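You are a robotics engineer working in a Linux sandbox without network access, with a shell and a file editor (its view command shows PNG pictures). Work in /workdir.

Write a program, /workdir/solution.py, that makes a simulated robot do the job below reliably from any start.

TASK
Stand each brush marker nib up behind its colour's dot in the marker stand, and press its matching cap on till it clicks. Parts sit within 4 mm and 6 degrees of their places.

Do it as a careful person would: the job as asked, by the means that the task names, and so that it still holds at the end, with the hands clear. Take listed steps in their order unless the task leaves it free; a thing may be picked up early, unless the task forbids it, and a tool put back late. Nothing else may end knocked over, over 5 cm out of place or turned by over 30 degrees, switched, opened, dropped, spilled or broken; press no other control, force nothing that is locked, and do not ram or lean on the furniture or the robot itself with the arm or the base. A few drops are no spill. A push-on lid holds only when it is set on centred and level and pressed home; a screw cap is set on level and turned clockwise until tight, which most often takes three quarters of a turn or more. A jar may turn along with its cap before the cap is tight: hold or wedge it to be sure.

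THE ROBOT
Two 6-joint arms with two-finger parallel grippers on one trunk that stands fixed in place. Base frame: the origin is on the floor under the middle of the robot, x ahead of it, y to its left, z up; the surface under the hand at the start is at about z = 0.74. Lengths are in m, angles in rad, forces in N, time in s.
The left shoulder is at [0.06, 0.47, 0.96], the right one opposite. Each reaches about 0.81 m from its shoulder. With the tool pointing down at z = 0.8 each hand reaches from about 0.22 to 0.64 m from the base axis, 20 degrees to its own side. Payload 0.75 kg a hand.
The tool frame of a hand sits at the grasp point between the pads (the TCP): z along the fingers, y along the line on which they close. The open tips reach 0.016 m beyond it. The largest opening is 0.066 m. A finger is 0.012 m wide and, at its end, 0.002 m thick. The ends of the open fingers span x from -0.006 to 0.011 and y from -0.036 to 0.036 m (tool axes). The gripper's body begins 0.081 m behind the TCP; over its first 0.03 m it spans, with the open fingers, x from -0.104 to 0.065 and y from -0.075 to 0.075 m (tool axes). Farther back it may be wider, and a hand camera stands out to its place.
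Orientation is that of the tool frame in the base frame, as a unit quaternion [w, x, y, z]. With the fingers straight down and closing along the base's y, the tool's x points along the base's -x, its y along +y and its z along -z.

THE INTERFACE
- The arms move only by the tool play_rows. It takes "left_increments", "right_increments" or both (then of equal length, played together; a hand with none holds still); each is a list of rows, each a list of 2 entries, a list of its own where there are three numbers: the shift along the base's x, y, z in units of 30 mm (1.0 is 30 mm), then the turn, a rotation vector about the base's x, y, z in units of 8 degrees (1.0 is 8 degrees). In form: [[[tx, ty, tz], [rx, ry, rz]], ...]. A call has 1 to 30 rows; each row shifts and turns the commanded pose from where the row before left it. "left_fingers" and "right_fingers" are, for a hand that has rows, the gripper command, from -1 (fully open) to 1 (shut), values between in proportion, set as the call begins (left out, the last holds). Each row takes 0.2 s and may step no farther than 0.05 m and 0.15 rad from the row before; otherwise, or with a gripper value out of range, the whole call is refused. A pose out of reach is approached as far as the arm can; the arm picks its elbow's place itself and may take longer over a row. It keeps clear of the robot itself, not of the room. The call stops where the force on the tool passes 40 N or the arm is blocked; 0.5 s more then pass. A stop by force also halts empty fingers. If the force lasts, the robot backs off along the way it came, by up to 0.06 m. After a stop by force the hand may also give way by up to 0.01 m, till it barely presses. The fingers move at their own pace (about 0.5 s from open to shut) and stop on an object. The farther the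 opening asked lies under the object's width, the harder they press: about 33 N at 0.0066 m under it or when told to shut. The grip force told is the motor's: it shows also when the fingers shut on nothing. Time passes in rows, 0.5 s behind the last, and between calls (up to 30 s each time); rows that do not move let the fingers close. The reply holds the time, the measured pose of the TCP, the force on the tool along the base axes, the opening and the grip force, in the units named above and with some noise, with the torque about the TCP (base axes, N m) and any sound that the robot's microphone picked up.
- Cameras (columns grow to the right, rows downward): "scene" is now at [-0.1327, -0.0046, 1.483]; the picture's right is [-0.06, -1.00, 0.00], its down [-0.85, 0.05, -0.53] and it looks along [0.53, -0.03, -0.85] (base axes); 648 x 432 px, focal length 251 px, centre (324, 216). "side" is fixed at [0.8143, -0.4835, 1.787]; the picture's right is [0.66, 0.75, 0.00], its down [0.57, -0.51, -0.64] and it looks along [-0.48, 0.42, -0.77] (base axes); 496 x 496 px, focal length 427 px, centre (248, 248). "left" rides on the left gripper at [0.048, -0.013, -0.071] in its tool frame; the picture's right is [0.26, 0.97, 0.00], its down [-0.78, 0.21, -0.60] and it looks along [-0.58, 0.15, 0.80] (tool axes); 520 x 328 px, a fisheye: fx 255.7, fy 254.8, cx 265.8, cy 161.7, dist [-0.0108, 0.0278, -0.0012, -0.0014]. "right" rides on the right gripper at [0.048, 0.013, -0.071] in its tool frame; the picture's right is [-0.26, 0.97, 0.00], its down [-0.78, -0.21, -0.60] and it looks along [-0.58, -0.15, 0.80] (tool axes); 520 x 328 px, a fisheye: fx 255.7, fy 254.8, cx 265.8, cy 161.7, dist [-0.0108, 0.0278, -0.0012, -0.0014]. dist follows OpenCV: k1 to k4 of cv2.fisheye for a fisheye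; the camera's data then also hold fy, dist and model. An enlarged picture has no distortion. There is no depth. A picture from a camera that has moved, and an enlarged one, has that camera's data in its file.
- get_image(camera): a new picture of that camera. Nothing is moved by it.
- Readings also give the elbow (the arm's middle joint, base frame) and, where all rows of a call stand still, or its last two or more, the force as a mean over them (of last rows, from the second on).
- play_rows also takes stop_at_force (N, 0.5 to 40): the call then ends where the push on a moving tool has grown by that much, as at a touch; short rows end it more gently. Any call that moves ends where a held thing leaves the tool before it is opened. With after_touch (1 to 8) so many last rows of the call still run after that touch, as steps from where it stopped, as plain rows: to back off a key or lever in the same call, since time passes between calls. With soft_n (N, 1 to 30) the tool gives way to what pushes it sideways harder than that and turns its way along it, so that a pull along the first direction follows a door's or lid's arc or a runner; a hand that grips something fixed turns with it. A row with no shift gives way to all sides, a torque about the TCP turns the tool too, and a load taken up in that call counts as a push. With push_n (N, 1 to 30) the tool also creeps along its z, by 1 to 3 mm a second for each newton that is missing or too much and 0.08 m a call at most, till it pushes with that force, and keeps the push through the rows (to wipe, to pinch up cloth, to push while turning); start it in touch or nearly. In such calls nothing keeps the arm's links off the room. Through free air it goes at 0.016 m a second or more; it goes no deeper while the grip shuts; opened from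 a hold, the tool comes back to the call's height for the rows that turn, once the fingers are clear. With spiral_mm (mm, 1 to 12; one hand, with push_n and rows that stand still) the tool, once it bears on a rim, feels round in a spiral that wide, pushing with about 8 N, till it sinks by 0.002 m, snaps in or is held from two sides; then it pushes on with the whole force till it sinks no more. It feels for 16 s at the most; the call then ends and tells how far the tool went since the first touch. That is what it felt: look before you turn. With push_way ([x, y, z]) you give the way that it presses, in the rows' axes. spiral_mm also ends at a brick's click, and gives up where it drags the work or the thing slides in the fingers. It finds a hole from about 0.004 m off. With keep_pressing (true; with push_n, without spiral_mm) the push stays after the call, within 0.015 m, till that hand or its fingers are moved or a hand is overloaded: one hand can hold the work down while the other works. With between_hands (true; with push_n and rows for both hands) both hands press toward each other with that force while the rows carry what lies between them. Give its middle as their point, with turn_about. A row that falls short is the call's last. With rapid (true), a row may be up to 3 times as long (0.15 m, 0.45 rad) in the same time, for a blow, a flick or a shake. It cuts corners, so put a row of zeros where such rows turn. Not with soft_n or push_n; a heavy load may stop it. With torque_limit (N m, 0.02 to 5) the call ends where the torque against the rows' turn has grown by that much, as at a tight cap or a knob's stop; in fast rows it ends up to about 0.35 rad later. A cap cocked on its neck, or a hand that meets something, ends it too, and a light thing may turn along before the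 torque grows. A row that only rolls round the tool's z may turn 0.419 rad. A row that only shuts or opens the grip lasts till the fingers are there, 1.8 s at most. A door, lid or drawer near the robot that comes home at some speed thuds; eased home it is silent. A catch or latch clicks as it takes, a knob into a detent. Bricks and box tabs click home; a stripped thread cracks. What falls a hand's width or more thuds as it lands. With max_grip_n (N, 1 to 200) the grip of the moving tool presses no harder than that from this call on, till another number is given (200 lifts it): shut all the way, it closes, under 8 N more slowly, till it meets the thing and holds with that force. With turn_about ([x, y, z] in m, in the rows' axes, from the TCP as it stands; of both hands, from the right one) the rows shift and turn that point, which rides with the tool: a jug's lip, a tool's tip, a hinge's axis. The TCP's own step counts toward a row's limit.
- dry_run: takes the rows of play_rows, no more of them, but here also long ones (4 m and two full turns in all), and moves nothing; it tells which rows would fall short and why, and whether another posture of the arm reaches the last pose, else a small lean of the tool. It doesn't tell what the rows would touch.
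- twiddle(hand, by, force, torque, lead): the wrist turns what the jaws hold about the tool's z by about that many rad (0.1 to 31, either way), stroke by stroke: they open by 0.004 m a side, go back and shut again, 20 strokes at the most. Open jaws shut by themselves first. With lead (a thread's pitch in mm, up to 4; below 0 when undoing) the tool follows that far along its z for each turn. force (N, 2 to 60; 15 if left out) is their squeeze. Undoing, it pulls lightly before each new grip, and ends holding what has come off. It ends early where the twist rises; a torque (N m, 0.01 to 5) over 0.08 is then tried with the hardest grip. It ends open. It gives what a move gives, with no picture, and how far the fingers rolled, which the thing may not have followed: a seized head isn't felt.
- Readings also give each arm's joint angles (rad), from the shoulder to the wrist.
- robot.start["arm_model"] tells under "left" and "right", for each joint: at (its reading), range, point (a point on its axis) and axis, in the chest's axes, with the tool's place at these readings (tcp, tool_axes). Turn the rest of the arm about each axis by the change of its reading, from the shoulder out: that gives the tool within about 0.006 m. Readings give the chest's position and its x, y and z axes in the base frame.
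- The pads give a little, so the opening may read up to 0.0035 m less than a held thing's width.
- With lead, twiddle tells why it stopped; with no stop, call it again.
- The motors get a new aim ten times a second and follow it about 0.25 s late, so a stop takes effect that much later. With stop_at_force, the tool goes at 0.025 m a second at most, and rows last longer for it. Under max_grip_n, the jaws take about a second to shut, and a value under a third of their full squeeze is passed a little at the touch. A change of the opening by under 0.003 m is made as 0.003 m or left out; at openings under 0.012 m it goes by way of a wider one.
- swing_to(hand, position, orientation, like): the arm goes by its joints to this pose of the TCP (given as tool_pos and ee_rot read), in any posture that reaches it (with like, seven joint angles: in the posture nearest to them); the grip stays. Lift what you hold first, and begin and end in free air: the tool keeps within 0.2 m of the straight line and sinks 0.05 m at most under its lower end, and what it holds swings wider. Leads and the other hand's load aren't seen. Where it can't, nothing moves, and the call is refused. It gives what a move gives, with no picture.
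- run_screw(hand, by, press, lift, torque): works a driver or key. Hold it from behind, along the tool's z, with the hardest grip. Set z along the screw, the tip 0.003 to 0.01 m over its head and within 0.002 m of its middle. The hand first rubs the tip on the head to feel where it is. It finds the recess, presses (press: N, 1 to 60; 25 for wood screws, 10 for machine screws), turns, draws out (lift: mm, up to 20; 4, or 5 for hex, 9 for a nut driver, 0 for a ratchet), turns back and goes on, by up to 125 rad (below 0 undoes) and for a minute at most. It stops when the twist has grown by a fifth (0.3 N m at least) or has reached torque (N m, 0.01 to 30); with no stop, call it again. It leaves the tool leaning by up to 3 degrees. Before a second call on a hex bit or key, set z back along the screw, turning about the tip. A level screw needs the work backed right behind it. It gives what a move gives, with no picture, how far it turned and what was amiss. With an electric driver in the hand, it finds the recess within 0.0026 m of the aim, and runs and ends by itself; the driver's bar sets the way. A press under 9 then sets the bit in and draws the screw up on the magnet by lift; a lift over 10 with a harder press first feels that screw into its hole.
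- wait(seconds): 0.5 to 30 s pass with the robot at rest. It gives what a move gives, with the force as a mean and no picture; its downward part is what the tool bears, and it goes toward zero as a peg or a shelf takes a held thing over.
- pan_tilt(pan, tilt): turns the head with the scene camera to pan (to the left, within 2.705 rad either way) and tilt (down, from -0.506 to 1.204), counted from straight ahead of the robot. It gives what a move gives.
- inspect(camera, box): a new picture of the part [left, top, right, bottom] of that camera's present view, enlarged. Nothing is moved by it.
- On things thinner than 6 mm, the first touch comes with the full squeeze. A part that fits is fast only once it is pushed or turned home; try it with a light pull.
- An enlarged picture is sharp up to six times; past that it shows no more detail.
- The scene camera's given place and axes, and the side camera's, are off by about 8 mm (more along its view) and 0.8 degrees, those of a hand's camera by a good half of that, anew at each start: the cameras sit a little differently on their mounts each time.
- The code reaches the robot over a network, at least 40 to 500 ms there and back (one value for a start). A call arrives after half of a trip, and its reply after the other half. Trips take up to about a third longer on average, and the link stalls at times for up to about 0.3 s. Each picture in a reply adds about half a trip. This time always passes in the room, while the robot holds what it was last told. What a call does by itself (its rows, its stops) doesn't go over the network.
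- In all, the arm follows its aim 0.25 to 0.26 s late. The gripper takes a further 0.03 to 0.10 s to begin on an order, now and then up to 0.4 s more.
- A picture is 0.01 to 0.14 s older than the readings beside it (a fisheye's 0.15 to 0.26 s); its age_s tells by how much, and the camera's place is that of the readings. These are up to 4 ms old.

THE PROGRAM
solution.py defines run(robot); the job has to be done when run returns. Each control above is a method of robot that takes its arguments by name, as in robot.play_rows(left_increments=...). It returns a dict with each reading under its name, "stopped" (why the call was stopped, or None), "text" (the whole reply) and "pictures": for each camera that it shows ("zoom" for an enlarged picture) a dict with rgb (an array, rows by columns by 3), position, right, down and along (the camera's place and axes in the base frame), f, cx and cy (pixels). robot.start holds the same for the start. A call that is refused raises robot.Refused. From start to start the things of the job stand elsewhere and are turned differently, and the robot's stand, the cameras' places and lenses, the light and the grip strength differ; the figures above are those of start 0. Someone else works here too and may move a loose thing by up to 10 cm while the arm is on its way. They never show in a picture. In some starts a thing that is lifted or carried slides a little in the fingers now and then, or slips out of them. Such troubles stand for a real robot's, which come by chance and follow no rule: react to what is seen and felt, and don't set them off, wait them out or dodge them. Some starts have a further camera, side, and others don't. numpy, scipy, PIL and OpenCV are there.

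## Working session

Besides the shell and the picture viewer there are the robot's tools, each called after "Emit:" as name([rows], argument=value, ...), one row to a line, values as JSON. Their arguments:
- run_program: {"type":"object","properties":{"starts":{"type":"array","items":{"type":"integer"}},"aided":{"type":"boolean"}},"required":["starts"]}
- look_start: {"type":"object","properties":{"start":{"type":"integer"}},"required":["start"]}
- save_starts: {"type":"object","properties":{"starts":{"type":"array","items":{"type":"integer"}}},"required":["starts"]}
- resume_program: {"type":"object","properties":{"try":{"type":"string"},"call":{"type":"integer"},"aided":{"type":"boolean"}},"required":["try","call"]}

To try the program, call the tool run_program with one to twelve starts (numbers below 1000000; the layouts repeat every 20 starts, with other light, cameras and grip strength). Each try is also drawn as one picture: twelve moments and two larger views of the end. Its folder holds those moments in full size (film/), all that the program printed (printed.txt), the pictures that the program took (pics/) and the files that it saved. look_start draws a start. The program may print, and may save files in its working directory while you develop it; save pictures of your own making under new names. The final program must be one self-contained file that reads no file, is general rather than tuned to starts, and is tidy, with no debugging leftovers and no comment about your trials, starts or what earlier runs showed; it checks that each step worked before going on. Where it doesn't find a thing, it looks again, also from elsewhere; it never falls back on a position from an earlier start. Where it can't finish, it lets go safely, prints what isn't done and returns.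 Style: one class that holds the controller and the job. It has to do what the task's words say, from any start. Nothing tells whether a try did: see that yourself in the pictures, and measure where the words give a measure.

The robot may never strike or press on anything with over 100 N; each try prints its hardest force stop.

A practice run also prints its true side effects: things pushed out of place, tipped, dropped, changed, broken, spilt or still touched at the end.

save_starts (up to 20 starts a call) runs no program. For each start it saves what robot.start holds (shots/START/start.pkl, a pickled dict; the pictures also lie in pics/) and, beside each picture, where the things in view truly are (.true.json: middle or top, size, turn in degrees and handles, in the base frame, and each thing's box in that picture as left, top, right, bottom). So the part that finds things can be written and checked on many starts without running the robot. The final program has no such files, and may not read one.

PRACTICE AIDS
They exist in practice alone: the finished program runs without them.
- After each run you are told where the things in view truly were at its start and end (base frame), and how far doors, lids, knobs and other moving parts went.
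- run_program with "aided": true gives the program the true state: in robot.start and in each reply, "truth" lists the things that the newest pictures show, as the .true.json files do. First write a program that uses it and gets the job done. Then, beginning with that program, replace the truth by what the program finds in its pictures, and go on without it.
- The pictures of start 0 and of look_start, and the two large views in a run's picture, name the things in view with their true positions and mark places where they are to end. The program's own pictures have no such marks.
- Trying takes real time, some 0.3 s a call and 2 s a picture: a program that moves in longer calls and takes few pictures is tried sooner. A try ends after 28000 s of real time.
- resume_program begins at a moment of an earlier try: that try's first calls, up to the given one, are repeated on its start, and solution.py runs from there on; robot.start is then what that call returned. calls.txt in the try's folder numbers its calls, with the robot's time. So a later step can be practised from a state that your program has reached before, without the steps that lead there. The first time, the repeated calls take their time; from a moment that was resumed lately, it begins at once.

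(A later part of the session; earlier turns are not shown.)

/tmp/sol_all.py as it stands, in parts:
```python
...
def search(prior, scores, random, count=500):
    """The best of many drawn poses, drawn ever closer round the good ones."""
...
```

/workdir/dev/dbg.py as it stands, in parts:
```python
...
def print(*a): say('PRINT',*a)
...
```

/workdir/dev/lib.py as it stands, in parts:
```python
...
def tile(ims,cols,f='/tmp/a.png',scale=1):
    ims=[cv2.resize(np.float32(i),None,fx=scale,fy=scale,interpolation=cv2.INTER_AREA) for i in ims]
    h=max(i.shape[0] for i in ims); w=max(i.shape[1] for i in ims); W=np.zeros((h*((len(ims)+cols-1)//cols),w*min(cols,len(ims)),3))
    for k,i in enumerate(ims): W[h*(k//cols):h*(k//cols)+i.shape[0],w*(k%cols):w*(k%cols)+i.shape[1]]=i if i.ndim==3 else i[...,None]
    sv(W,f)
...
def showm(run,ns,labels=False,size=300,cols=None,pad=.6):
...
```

```bash
cd /workdir; cat > dev/sum.sh <<'E'
#!/bin/bash
for d in /workdir/runs/$1*; do echo "== $(basename $d)  snaps $(grep -c snap $d/log.txt) staged $(grep -c ' via ' $d/log.txt)"; grep -E "FAIL|END|DROP|  ! .*stopped|CAL|Error|cost ([7-9]|[1-9][0-9])\.|moved ([4-9]|[1-9][0-9]+)\." $d/log.txt | grep -v " dropped \[" | sed "s/'advance', 'advance', //; s/ (the readings are from after the stop)//; s/; the commanded pose is now the measured one//; s/'//g" | cut -c1-${2:-150} | awk '{k=$0; sub(/^[^ ]+ /,"",k); if(k==p){n++} else {if(n)print "    (+" n " more)"; n=0; print} p=k}'; done
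E
dev/sum.sh 016
```

```text
== 016_start23  snaps 2 staged 0
129/64 CAL 1.12 stand [410.7   2.8 792.5] yaw -107
248/160 DROP red marker 21 29 [35.   9.1 89.3]
333/222 DROP pink marker 14 18 [37.9 -0.4 87.5]
477/333 FAIL yellow cap it did not click [advance, push_cap_home]
    (+4 more)
590/416 DROP orange cap 7 21 [35.2 13.6 87.5]
676/483 FAIL orange cap it did not click [advance, push_cap_home]
    (+3 more)
827/598 FAIL red cap it did not click [advance, push_cap_home]
    (+4 more)
953/681 DROP pink cap 5 25 [29.4 25.4 80.7]
1048/752 FAIL pink cap it did not click [advance, push_cap_home]
    (+3 more)
1241/897 DROP teal marker 18 21 [38.  -7.6 88.5]
1278/922 FAIL teal marker the fingers missed it [advance, pick]
1296/935 PLAN teal marker right lean 0 cam below s 92 cost 11.5 at [39.2 -3.  79.9]  cpu 0.3
1363/982 DROP green marker 22 46 [40.2  8.3 94.6]
1489/1084 FAIL purple cap it did not click [advance, push_cap_home]
    (+4 more)
1611/1170 DROP blue cap 4 19 [ 34.1 -24.3  87.3]
1694/1235 FAIL blue cap it did not click [advance, push_cap_home]
    (+3 more)
1841/1344 FAIL teal cap it did not click [advance, push_cap_home]
    (+4 more)
    raise RuntimeError(it did not click)
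RuntimeError: it did not click
    except Exception as e: say(s.t(),FAIL,name,e,[x.name for x in traceback.extract_tb(e.__traceback__)][2:]); s.snap(fail); s.fails=getattr(s,fails,0
AssertionError
1942/1413 END [(yellow cap, perched), (orange cap, perched), (red cap, perched), (pink cap, perched), (purple cap, perched), (blue cap, perched), (tea
== 016_start28  snaps 2 staged 2
125/63 CAL 1.46 stand [ 426.4 -109.4  791.7] yaw -4
160/84 DROP yellow marker 6 19 [40.5  9.2 80.7]
232/143 DROP orange marker 4 19 [ 41.8 -29.1  81.6]
247/157 PLAN orange marker right lean 0 cam below s 92 cost 8.5 at [ 41.9 -29.3  75.1]  cpu 0.3
346/242 DROP pink marker 1 21 [ 34.2 -33.5  79.8]
418/306  stand moved 4.6
421/313  stand moved 4.0
423/321 FAIL yellow cap it is not to be seen in the fingers [advance, put_cap_on, thread, line_up, check_hold]
499/380 FAIL yellow cap it does not sit on its marker [advance, put_cap_on]
523/403 FAIL yellow cap neither hand can get at it [advance, plan, plan]
554/427 PLAN yellow cap right lean -20 cam below s 24 cost 10.7 at [20.6 -8.1 74.8] via [ 38.4 -40.5  75.6] up 0 cpu 11.4
626/465  stand moved 4.4
628/472  stand moved 4.2
650/491 FAIL yellow cap it does not sit on its marker [advance, put_cap_on]
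694/527  stand moved 4.0
714/557 FAIL yellow cap it is not to be seen in the fingers [advance, put_cap_on, check_engaged, check_hold]
765/583 DROP orange cap 30 41 [35.3  3.4 92.1]
857/656 FAIL orange cap it did not click [advance, push_cap_home]
    (+3 more)
951/725 DROP red cap 6 21 [ 25.5 -35.9  84.3]
978/753 FAIL red cap it is no longer where it was [advance, examine]
    (+2 more)
1052/825 FAIL red cap it is no longer where it was [advance, pick]
1092/858 FAIL red cap the fingers missed it [advance, pick]
1174/922 FAIL pink cap it did not click [advance, push_cap_home]
    (+4 more)
1318/1038 DROP blue marker 5 22 [35.  15.8 80.2]
1401/1103 DROP teal marker 16 21 [ 50.3 -13.3  93.2]
1563/1211 DROP purple cap 11 18 [40.6  3.6 94.8]
1662/1280 FAIL purple cap it did not click [advance, push_cap_home]
    (+3 more)
1755/1351 DROP blue cap 13 22 [ 45.2 -17.6  91.8]
1825/1403   ! {stopped: stopped in row 12 (right hand): the force on the tool passed its limit at 40 N}
1825/1403 FAIL blue cap stopped in row 12 (right hand): the force on the tool passed its limit at 40 N [advance, put_cap_on, thread, lower, glide, fol
1931/1482 FAIL blue cap the right arm fell short [advance, put_cap_on, thread, lift, back_off, glide, check_arrival]
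2025/1555 FAIL blue cap it did not click [advance, push_cap_home]
    (+1 more)
2079/1592 DROP teal cap 16 22 [46.2 -5.5 93.9]
2152/1647 FAIL teal cap it does not sit on its marker [advance, put_cap_on]
    (+2 more)
    raise RuntimeError(it does not sit on its marker)
RuntimeError: it does not sit on its marker
    except Exception as e: say(s.t(),FAIL,name,e,[x.name for x in traceback.extract_tb(e.__traceback__)][2:]); s.snap(fail); s.fails=getattr(s,fails,0
AssertionError
2284/1772 END [(yellow cap, loose), (orange cap, perched), (red cap, loose), (pink cap, perched), (purple cap, perched), (blue cap, perched), (teal ca
== 016_start32  snaps 2 staged 0
136/62 CAL 1.12 stand [418.8 -50.2 792.6] yaw 9
176/79 DROP yellow marker 14 19 [27.5 -3.8 88.1]
219/106 FAIL yellow marker neither hand can get at it [advance, plan, plan]
    (+4 more)
440/224 DROP orange marker 8 18 [ 38.6 -21.5  88. ]
668/370 DROP orange cap 15 21 [31.4  0.3 91.3]
801/450 FAIL orange cap it did not click [advance, push_cap_home]
    (+3 more)
916/519 DROP red cap 3 16 [ 32.8 -36.4  83.8]
1020/586 FAIL red cap it did not click [advance, push_cap_home]
    (+3 more)
1147/660 DROP pink cap 5 21 [30.9 11.7 84.8]
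1255/728 FAIL pink cap it did not click [advance, push_cap_home]
    (+3 more)
1371/797 DROP purple marker 12 17 [43.5 -7.9 89. ]
1539/905 DROP teal marker 7 18 [ 42.5 -19.7  82. ]
1639/966 DROP green marker 5 20 [43.9 16.5 80.1]
1797/1070 FAIL purple cap it did not click [advance, push_cap_home]
    (+4 more)
1946/1155 DROP blue cap 26 36 [ 43.1 -14.4  91.4]
2053/1221 FAIL blue cap it did not click [advance, push_cap_home]
    (+3 more)
2169/1288 DROP teal cap 8 14 [43.6  3.4 91.4]
2285/1359 FAIL teal cap it did not click [advance, push_cap_home]
    (+3 more)
    raise RuntimeError(it did not click)
RuntimeError: it did not click
    except Exception as e: say(s.t(),FAIL,name,e,[x.name for x in traceback.extract_tb(e.__traceback__)][2:]); s.snap(fail); s.fails=getattr(s,fails,0
AssertionError
2376/1411 END [(yellow marker, loose), (yellow cap, loose), (orange cap, perched), (red cap, perched), (pink cap, perched), (purple cap, perched), (bl
== 016_start5  snaps 3 staged 1
129/62 CAL 0.92 stand [540.    2.4 793.6] yaw -3
162/80 DROP pink marker 17 19 [52.2  2.2 88.4]
265/152 DROP pink cap 10 35 [46.1 25.9 87.6]
371/229 FAIL pink cap it did not click [advance, push_cap_home]
    (+3 more)
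574/366 DROP red cap 1 23 [ 41.4 -28.7  80.9]
674/438 FAIL red cap it did not click [advance, push_cap_home]
    (+3 more)
780/505 DROP orange marker 14 19 [43.4  1.5 88.4]
929/613 FAIL orange cap it did not click [advance, push_cap_home]
    (+4 more)
1061/694 DROP yellow marker 6 19 [54.6 17.7 87.5]
1162/760 DROP yellow cap 7 44 [ 43.6 -11.8  86.5]
1266/833 FAIL yellow cap it did not click [advance, push_cap_home]
    (+3 more)
1443/948 DROP green cap 16 21 [62.9 -0.8 94.3]
1554/1024 FAIL green cap it did not click [advance, push_cap_home]
    (+3 more)
1686/1106 DROP teal marker 7 25 [ 54.5 -12.3  87.9]
1905/1251 FAIL teal cap it did not click [advance, push_cap_home]
    (+4 more)
2052/1341 DROP blue marker 2 18 [47.2 32.6 79.2]
2136/1402 DROP blue cap 9 19 [ 48.7 -13.7  87.9]
2235/1474 FAIL blue cap it did not click [advance, push_cap_home]
    (+3 more)
    raise RuntimeError(it did not click)
RuntimeError: it did not click
    except Exception as e: say(s.t(),FAIL,name,e,[x.name for x in traceback.extract_tb(e.__traceback__)][2:]); s.snap(fail); s.fails=getattr(s,fails,0
AssertionError
2325/1529 END [(purple marker, loose), (yellow cap, perched), (orange cap, perched), (red cap, perched), (pink cap, perched), (purple cap, loose), (bl
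```

```bash
cd /workdir && grep -B19 -m1 "477/333 FAIL" runs/016_start23/log.txt | cut -c1-150; grep -B15 -m1 "1020/586 FAIL" runs/016_start32/log.txt | cut -c1-150; echo; grep -B6 -A2 -m1 "snap" runs/016_start32/log.txt | cut -c1-150; sed -n '314,332p' runs/016_start23/calls.txt | cut -c1-140
```

```text
431/299   lower [ 1.3  0.4 12.4] F [0.8, 0.7, 1.4] gap 0.0144 32.4 true [459.7 120.8 894.5] 0 in hand [-3.2 -0.5 10.9]
432/300   lower [0.7 0.3 4.8] F [0.8, 0.9, 1.7] gap 0.0144 31.6 true [458.7 120.8 887.5] 0 in hand [-2.8 -1.  10.4]
434/301   press [-0.1 -0.4  2. ] F [-4.5, -5.9, 5.2] gap 0.0144 32.0 true [458.7 119.8 884.5] 0 in hand [-3.  -0.2 10.4]
435/302   press [0.2 0.3 2.1] F [-0.7, -0.6, 8.1] gap 0.0144 32.2 true [458.7 120.8 884.5] 0 in hand [-2.9 -0.5 10.7]
437/303   press [-0.5  0.1  1.5] F [-1.0, -0.6, 11.4] gap 0.0144 31.8 true [457.7 120.8 883.5] 0 in hand [-3.2 -1.  11.1]
438/304   press [0.1 0.4 1.3] F [-2.6, -3.5, 13.7] gap 0.0144 31.6 true [458.7 120.8 883.5] 0 in hand [-3.2 -0.3 10.8]
440/305   press [ 1.3 -0.4  1.4] F [3.7, 4.0, 17.1] gap 0.0144 31.8 true [459.7 119.8 883.5] 0 in hand [-3.4 -0.5 10.7]
441/306   ! {'heard': 'snap'}
441/306   press [-0.5 -1.2 -0.7] F [-2.3, -2.5, 20.1] gap 0.0144 31.8 true [457.7 119.8 882.5] 0 in hand [-2.3 -1.  10.3]
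444/307   press [-0.5 -0.4  1.6] F [-2.4, -2.5, -0.3] gap 0.0144 32.0 true [457.7 119.8 883.5] 0 in hand [-3.7 -0.7 10.7]
444/310  m59 check_hold yellow cap d [ 0.8 -0.1 -0.3] turn 1.5 tilt 1.5 like [16 56  7] sh [18 32 41] err [ 1.3 -0.3  0.7] 0
444/310  m60 check_hold yellow cap d [ 0.5 -0.1 -0.3] turn 1.2 tilt 1.1 like [15 55  6] sh [18 30 43] err [ 1.1 -0.4  0.7] 0
457/318  m61 check_seat yellow cap d [-0.5  0.4  0.5] turn 0.2 tilt 0.2 like [66 73 57] sh [71 77 56] err [ 1.  -0.3 -0.1] 0
457/318   -> yellow cap perched
457/318 ADV yellow cap perched
457/322  m62 check_seat yellow cap d [-0.5  0.6  0.5] turn 0.2 tilt 0.2 like [66 73 56] sh [72 76 58] err [ 0.9 -0.1 -0.1] 0
466/325  settle [ 0.5 -0.4  0.2] 2s
469/327   press [461.2 121.3 917.7] F [4.2, -3.9, 1.1] gap 0.0 24.6
477/333  m63 check_seat yellow cap d [-0.4  0.3  0.4] turn 0.2 tilt 0.2 like [66 72 57] sh [71 74 60] err [ 1.1 -0.4 -0.2] 0
477/333 FAIL yellow cap it did not click ['advance', 'push_cap_home']
968/555  m132 check_hold red cap d [ 0.5  0.5 -0.4] turn 0.6 tilt 0.5 like [74 42 73] sh [46 37 31] err [-0.2 -0.4 -0.8] 1
972/556   lower [ 0.6  0.1 22.6] F [-2.1, -3.5, 0.1] gap 0.0137 28.3 true [365.8 -46.2 905.6] 0 in hand [-1.2  0.2 12.3]
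974/557   lower [-0.2  0.9 15.3] F [-0.3, 1.4, 1.4] gap 0.0137 28.4 true [364.8 -45.2 898.6] 0 in hand [-0.9  0.5 12.1]
976/558   lower [-0.4  0.4  6.5] F [-0.1, 0.2, 1.3] gap 0.0137 28.5 true [364.8 -45.2 889.6] 0 in hand [-1.2  0.9 12.2]
978/559   lower [-0.2  0.6  0.5] F [1.5, 1.6, 6.0] gap 0.0137 28.1 true [364.8 -45.2 884.6] 0 in hand [-0.8  0.7 11.2]
979/560   press [-0.5  0.3  0.5] F [1.6, 2.1, 1.7] gap 0.0137 27.9 true [364.8 -45.2 884.6] 0 in hand [-1.1  1.  11.2]
979/563  m133 check_hold red cap d [0.5 1.4 1.9] turn 2.8 tilt 2.7 like [46 31 46] sh [26 31 18] err [-1.2 -0.3  0.8] 0
979/563  m134 check_hold red cap d [0.1 1.9 3.5] turn 3.8 tilt 3.8 like [43 35 46] sh [26 29 18] err [-2.1 -0.1  2.4] 0
992/570  m135 check_seat red cap d [0.3 0.1 1.3] turn 0.3 tilt 0.3 like [63 79 80] sh [68 74 72] err [-0.8 -1.1 -0.2] 0
992/570   -> red cap perched
992/570 ADV red cap perched
992/574  m136 check_seat red cap d [0.3 0.3 1.3] turn 0.2 tilt 0.2 like [64 80 79] sh [71 75 72] err [-0.8 -1.  -0.2] 0
1007/578  settle [0.7 0.1 0.5] 4s
1011/580   press [365.7 -40.2 919. ] F [0.2, 0.7, 0.7] gap 0.0 21.9
1020/586  m137 check_seat red cap d [0.3 0.4 1.3] turn 0.2 tilt 0.2 like [64 80 78] sh [70 75 70] err [-0.8 -0.8 -0.2] 0
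1020/586 FAIL red cap it did not click ['advance', 'push_cap_home']

782/437   press [323.5 -52.6 917.4] F [0.4, 1.4, 15.3] gap 0.0 21.5
784/438   press [323.8 -52.9 917.4] F [-0.7, -2.1, 17.4] gap 0.0 21.7
785/439   press [323.9 -52.8 917.4] F [0.0, -0.5, 20.6] gap 0.0 21.6
786/440   press [324.3 -53.2 916.8] F [-0.5, -0.1, 24.3] gap 0.0 21.3
787/441   press [324.4 -53.1 917.4] F [-2.3, -1.1, 24.5] gap 0.0 22.1
788/442   press [324.6 -52.8 917.4] F [-0.7, -2.2, 27.5] gap 0.0 22.1
790/443   ! {'heard': 'snap'}
790/443   press [325.2 -54.4 917.3] F [-1.6, -3.7, 30.4] gap 0.0 22.0
792/444   press [326.7 -54.  916.8] F [2.4, 2.2, 2.5] gap 0.0 21.5
314 455.6 s play_rows
315 457.0 s play_rows
316 457.1 s inspect
317 457.3 s inspect
318 457.4 s inspect
319 457.6 s inspect
320 457.8 s inspect
321 457.9 s inspect
322 458.0 s inspect
323 459.8 s play_rows
324 464.6 s play_rows
325 466.4 s play_rows
326 467.8 s play_rows
327 469.0 s play_rows
328 470.7 s play_rows
329 475.5 s play_rows
330 477.1 s play_rows
331 477.2 s inspect
332 477.3 s inspect
```

```bash
cd /workdir && awk '/ADV yellow cap/{f=1} f{print} /714\/557 FAIL/{exit}' runs/016_start28/log.txt | grep -vE "evidence|right_way|PRINT|press" | cut -c1-160 | awk 'NR<=46'; grep "check_seat teal marker" runs/016_start28/log.txt; grep "check_seat yellow marker" runs/016_start28/log.txt
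```

```text
394/286 ADV yellow cap loose
394/290  m59 examine yellow cap tilt 0.0 like [92] sh [94] err [-1.7  1.4  0.5] 0
399/292  m61 examine yellow cap tilt 0.4 like [91 93] sh [ 96 100] err [-1.   1.1  0.3] 0
399/292 PLAN yellow cap right lean 70 cam above s 24 cost 0.0 at [ 27.8 -29.4  76.5]  cpu 0.4
403/295  m64 pick yellow cap d [0.9 0.5 0. ] turn 0.4 tilt 0.4 like [92] sh [67] err [-0.9  0.9  0.6] 0
406/297  settle [0.6 0.4 0.8] 2s
409/298  settle [-0.3  0.   0.1] 3s
418/306  stand moved 4.6
418/309  m65 check_hold yellow cap d [-0.5  1.4 -1. ] turn 1.8 tilt 1.7 like [ 0  0 54] sh [ 0  0 56] err [-0.4  1.1 -1.4] 0
418/309  m66 check_hold yellow cap d [-0.2  1.4 -0.3] turn 2.1 tilt 2.0 like [ 0  0 54] sh [ 0  0 58] err [-0.2  1.  -0.6] 0
421/310  settle [-0.6  0.4 -0.3] 3s
421/313  stand moved 4.0
421/316  m67 check_hold yellow cap d [ 0.5 -0.4 -0.3] turn 0.4 tilt 0.4 like [ 0  0 46] sh [ 0  0 48] err [ 0.3  1.8 -1.4] 2
421/316  m68 check_hold yellow cap d [-5.1  1.3  3.9] turn 11.9 tilt 12.0 like [ 0  0 55] sh [ 0  0 48] err [-1.8  2.2  2.5] 2
423/317  settle [-0.6  0.3 -0.8] 2s
423/321  m69 check_hold yellow cap d [-0.2 -0.8 -0.2] turn 0.3 tilt 0.5 like [ 0  0 22] sh [ 0  0 17] err [-3.1  1.2  1.2] 13
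423/321  m70 check_hold yellow cap d [-0.7 -0.7  0.5] turn 1.0 tilt 1.2 like [ 0  0 22] sh [ 0  0 20] err [-3.4  1.3  1.9] 13
423/321 FAIL yellow cap it is not to be seen in the fingers ['advance', 'put_cap_on', 'thread', 'line_up', 'check_hold']
437/326  settle [-1.3  0.1  0.1] 2s
441/329  settle [-0.9 -0.1  3.2] 3s
451/333 ADV yellow cap loose
451/337  m71 check_seat yellow cap d [-1.2 -0.2 -1.9] turn 0.3 tilt 0.3 like [12  0  0] sh [13  0  0] err [-65.7 329.6 114.4] 0
451/340  m72 examine yellow cap tilt 0.0 like [93] sh [100] err [-2.8  0.9  0.5] 0
455/342  m74 examine yellow cap tilt 0.1 like [93 74] sh [100  95] err [-2.1  0.4  0. ] 0
455/342 PLAN yellow cap right lean 70 cam above s 24 cost 0.0 at [ 35.5 -41.5  76.5]  cpu 0.4
462/345  m77 pick yellow cap d [0.6 1.2 0. ] turn 0.2 tilt 0.2 like [92] sh [81] err [-2.2 -0.3  0.7] 0
463/346  settle [0.4 0.3 0.1] 1s
466/347  settle [-0.6  0.9  0.4] 2s
479/355  stand moved 3.9
479/358  m78 check_hold yellow cap d [ 0.6 -1.6 -0.5] turn 0.8 tilt 1.0 like [10  0 51] sh [16  0 48] err [-0.1  0.5 -0.4] 0
479/358  m79 check_hold yellow cap d [-8.3  1.2 -1.6] turn 11.1 tilt 11.4 like [12  0 48] sh [10  0 39] err [-5.7  2.6 -1.8] 0
481/359  settle [-0.4  0.4  0. ] 2s
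481/362  stand moved 3.6
481/365  m80 check_hold yellow cap d [-0.7  0.3 -0.4] turn 1.6 tilt 1.7 like [12  0 53] sh [13  0 50] err [-0.4  0.9 -0.2] 1
481/365  m81 check_hold yellow cap d [-2.8  0.5  1.8] turn 5.7 tilt 6.0 like [11  0 56] sh [13  0 48] err [-1.   0.9  2. ] 1
483/366   lower [-0.1 -0.  22.4] F [-1.4, -3.6, -0.1] gap 0.0137 34.1 true [292.4 -86.4 904.7] 1 in hand [-0.4  1.  12.8]
485/367   lower [ 0.2 -0.3 15.2] F [0.3, 0.6, 1.2] gap 0.0137 33.5 true [292.4 -86.4 897.7] 1 in hand [-0.6  0.7 12.5]
486/368   lower [-0.4 -0.   7.1] F [-0.2, -0.4, 1.9] gap 0.0137 32.7 true [292.4 -85.4 889.7] 1 in hand [-0.1 -0.  12.5]
488/369   lower [-0.7  0.8  1.2] F [0.5, 0.8, 1.9] gap 0.0137 33.4 true [292.4 -85.4 882.7] 1 in hand [-0.3  0.8 13.7]
489/373  m82 check_hold yellow cap d [-0.5  0.6 -0.3] turn 0.6 tilt 0.7 like [ 0  0 31] sh [ 0  0 36] err [ 0.1  1.5 -1.5] 1
489/373  m83 check_hold yellow cap d [-0.9  0.6  2.2] turn 2.2 tilt 2.2 like [ 0  0 33] sh [ 0  0 44] err [0.2 1.2 1. ] 1
491/374   ! {'heard': 'thud'}
499/380  m84 check_seat yellow cap d [-1.9  1.2 -3.4] turn 0.4 tilt 0.4 like [11  0  0] sh [6 0 0] err [ 85.6  -2.1 129.8] 89
499/380 FAIL yellow cap it does not sit on its marker ['advance', 'put_cap_on']
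499/380 ADV yellow cap loose
499/384  m85 check_seat yellow cap d [-2.  -0.3 -3.2] turn 0.5 tilt 0.5 like [13  0  0] sh [17  0  0] err [ 85.5  -3.6 130.1] 89
1411/1112  m323 check_seat teal marker d [-0.   0.5  3.5] turn 3.3 tilt 3.3 like [ 0  0 52] sh [ 0  0 62] err [ 12.6  28.3 -28.6] 2
171/93  m7 check_seat yellow marker d [-0.  0.  0.] turn 0.0 tilt 0.0 like [0 0 0] sh [0 0 0] err [ -90.7 -155.5   45. ] 90
215/130  m17 check_seat yellow marker d [-0.5  0.3 -0.9] turn 5.4 tilt 5.4 like [55  0  0] sh [49  0  0] err [-4.9  1.9 -1.1] 0
```

```bash
cd /workdir && cat > /tmp/v.py <<'E'
exec(open('/workdir/dev/lib.py').read())
showm('016_start28',[17,65,323],size=330,cols=3,pad=1.1)
E
python3 /tmp/v.py; for r in runs/01[3-6]*; do echo -n "$(basename $r): "; grep -h " m[0-9]* check_hold" $r/log.txt | python3 -c "
import sys,re,collections
c=collections.Counter()
for l in list(sys.stdin)[::2]:
    m=re.search(r'sh \[(.*?)\]',l); c[sum(int(x)>20 for x in m[1].split())]+=1
print(sorted(c.items()))"; done
```

```text
013_start19: [(0, 1), (2, 1), (3, 7)]
013_start2: [(2, 7), (3, 13)]
013_start5: [(1, 1), (2, 5), (3, 11)]
013_start9: [(2, 1), (3, 19)]
014_start19: []
014_start5: []
015_start19: [(2, 18), (3, 22)]
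015_start26: [(2, 1), (3, 45)]
015_start31: [(2, 13), (3, 30)]
015_start35: [(2, 12), (3, 40)]
015_start36: [(2, 1), (3, 45)]
015_start5: [(0, 1), (2, 6)]
016_start23: [(2, 16), (3, 29)]
016_start28: [(0, 2), (1, 10), (2, 12), (3, 39)]
016_start32: [(1, 1), (2, 4), (3, 34)]
016_start5: [(2, 14), (3, 28)]grep: runs/014_start19/log.txt: No such file or directory
grep: runs/014_start5/log.txt: No such file or directory
```

View /tmp/a.png

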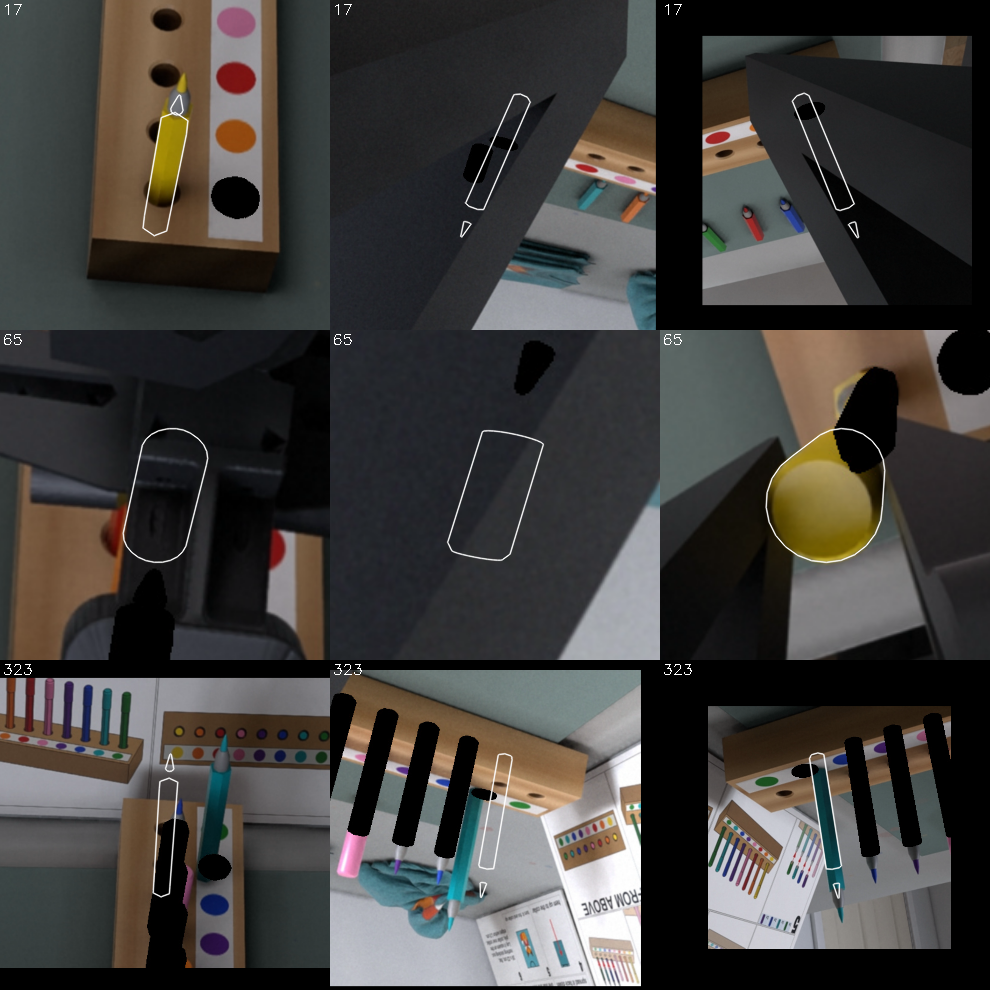

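```bash
cd /workdir && awk '/DROP red cap/{f=1} f{print} /1092\/858 FAIL/{exit}' runs/016_start28/log.txt | grep -vE "evidence|right_way|PRINT|press|check_seat|ADV" | cut -c1-140 | awk 'NR<=8 || NR>24'; grep -B8 "1278/922 FAIL" runs/016_start23/log.txt | grep -vE "evidence|right_way"| cut -c1-140; cat > /tmp/v.py <<'E'
exec(open('/workdir/dev/lib.py').read())
import re
L=[l for l in open('/workdir/runs/016_start28/log.txt') if 'examine red cap' in l]; n=[int(re.search(r' m(\d+)',l)[1]) for l in L]
L2=[l for l in open('/workdir/runs/016_start32/log.txt') if 'examine yellow marker' in l]; n2=[int(re.search(r' m(\d+)',l)[1]) for l in L2]; print(L2[1:4])
showm('016_start28',[n[4]],size=240,cols=5,pad=1.6); a=np.array(Image.open('/tmp/a.png'))
showm('016_start32',[n2[2]],size=240,cols=5,pad=.8); b=np.array(Image.open('/tmp/a.png')); tile([a,b],1)
E
python3 /tmp/v.py
```

```text
951/725 DROP red cap 6 21 [ 25.5 -35.9  84.3]
952/726   ! {'heard': 'thud'}
952/726 FAIL red cap dropped ['advance', 'put_cap_on', 'thread', 'line_up', 'travel', 'travel', 'follow', 'play']
961/745  m174 examine red cap tilt 90.0 like [59] sh [43] err [ 487.6 -435.4    0. ] 90
968/747  m176 examine red cap tilt 116.2 like [66  0] sh [84  0] err [ 483.  -429.3   13.5] 90
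970/749  m179 examine red cap tilt 63.7 like [64  0  0] sh [75  0  0] err [ 483.3 -429.2   13. ] 90
972/751  m183 examine red cap tilt 50.6 like [68  0  0  0] sh [82  0  0  0] err [ 483.6 -430.6   11.6] 90
978/753  m188 examine red cap tilt 77.3 like [50  1  0  0 60] sh [48  1  0  0 17] err [ 422.5 -368.3   67.1] 90
1040/821 PLAN red cap right lean 20 cam above s 24 cost 1.1 at [ 64.2 -80.1  79.3]  cpu 0.2
1052/825  m246 pick red cap d [1.3 0.9 0. ] turn 5.5 tilt 83.8 like [41] sh [11] err [ 435.4 -387.4   46.4] 90
1052/825 FAIL red cap it is no longer where it was ['advance', 'pick']
1061/843  m248 examine red cap tilt 90.0 like [55] sh [48] err [ 492.5 -440.     0. ] 90
1069/845  m250 examine red cap tilt 74.1 like [77 53] sh [51 29] err [ 440.5 -388.2   41.1] 90
1072/847  m253 examine red cap tilt 73.3 like [68 63 54] sh [45 32 31] err [ 433.8 -379.5   49.7] 90
1075/849  m257 examine red cap tilt 71.9 like [60 65 58 54] sh [38 27 29 34] err [ 436.1 -383.9   45.4] 90
1077/851  m262 examine red cap tilt 80.0 like [58 61 58 59 60] sh [30 25 38 36 45] err [ 436.  -387.8   43.8] 90
1077/851 PLAN red cap right lean 28 cam below s 24 cost 1.0 at [ 64.4 -80.2  79.1]  cpu 0.2
1084/854  m268 pick red cap d [-0.8 -7.3 -0. ] turn 0.3 tilt 80.1 like [43] sh [23] err [ 435.3 -380.5   42.8] 90
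1087/856  settle [-0.3 -0.2 -0.2] 2s
1090/857  settle [1.4 0.7 0.4] 3s
1092/858 FAIL red cap the fingers missed it ['advance', 'pick']
1260/912 PLAN teal marker right lean 12 cam below s 92 cost 3.0 at [37.9 -3.2 79.9]  cpu 0.3
1267/915  m180 pick teal marker d [-2.2  0.6  0. ] turn 0.4 tilt 89.9 like [45] sh [40] err [-1.7 -0.6 -0.5] 90
1271/918  settle [-0.4 -0.1 -0.9] 3s
1276/921  settle [2.5 1.4 4.1] 6s
1278/922 FAIL teal marker the fingers missed it ['advance', 'pick']
['209/102  m5 examine yellow marker tilt 90.0 like [4] sh [14] err [ 1.3 -5.2  0. ] 90\n', '214/104  m7 examine yellow marker tilt 89.3 like [ 3 97] sh [13 84] err [-0.1 -4.   0.4] 90\n', '219/106  m10 examine yellow marker tilt 90.4 like [ 4 98 97] sh [14 83 92] err [ 0.6 -3.7 -0.2] 90\n']
```

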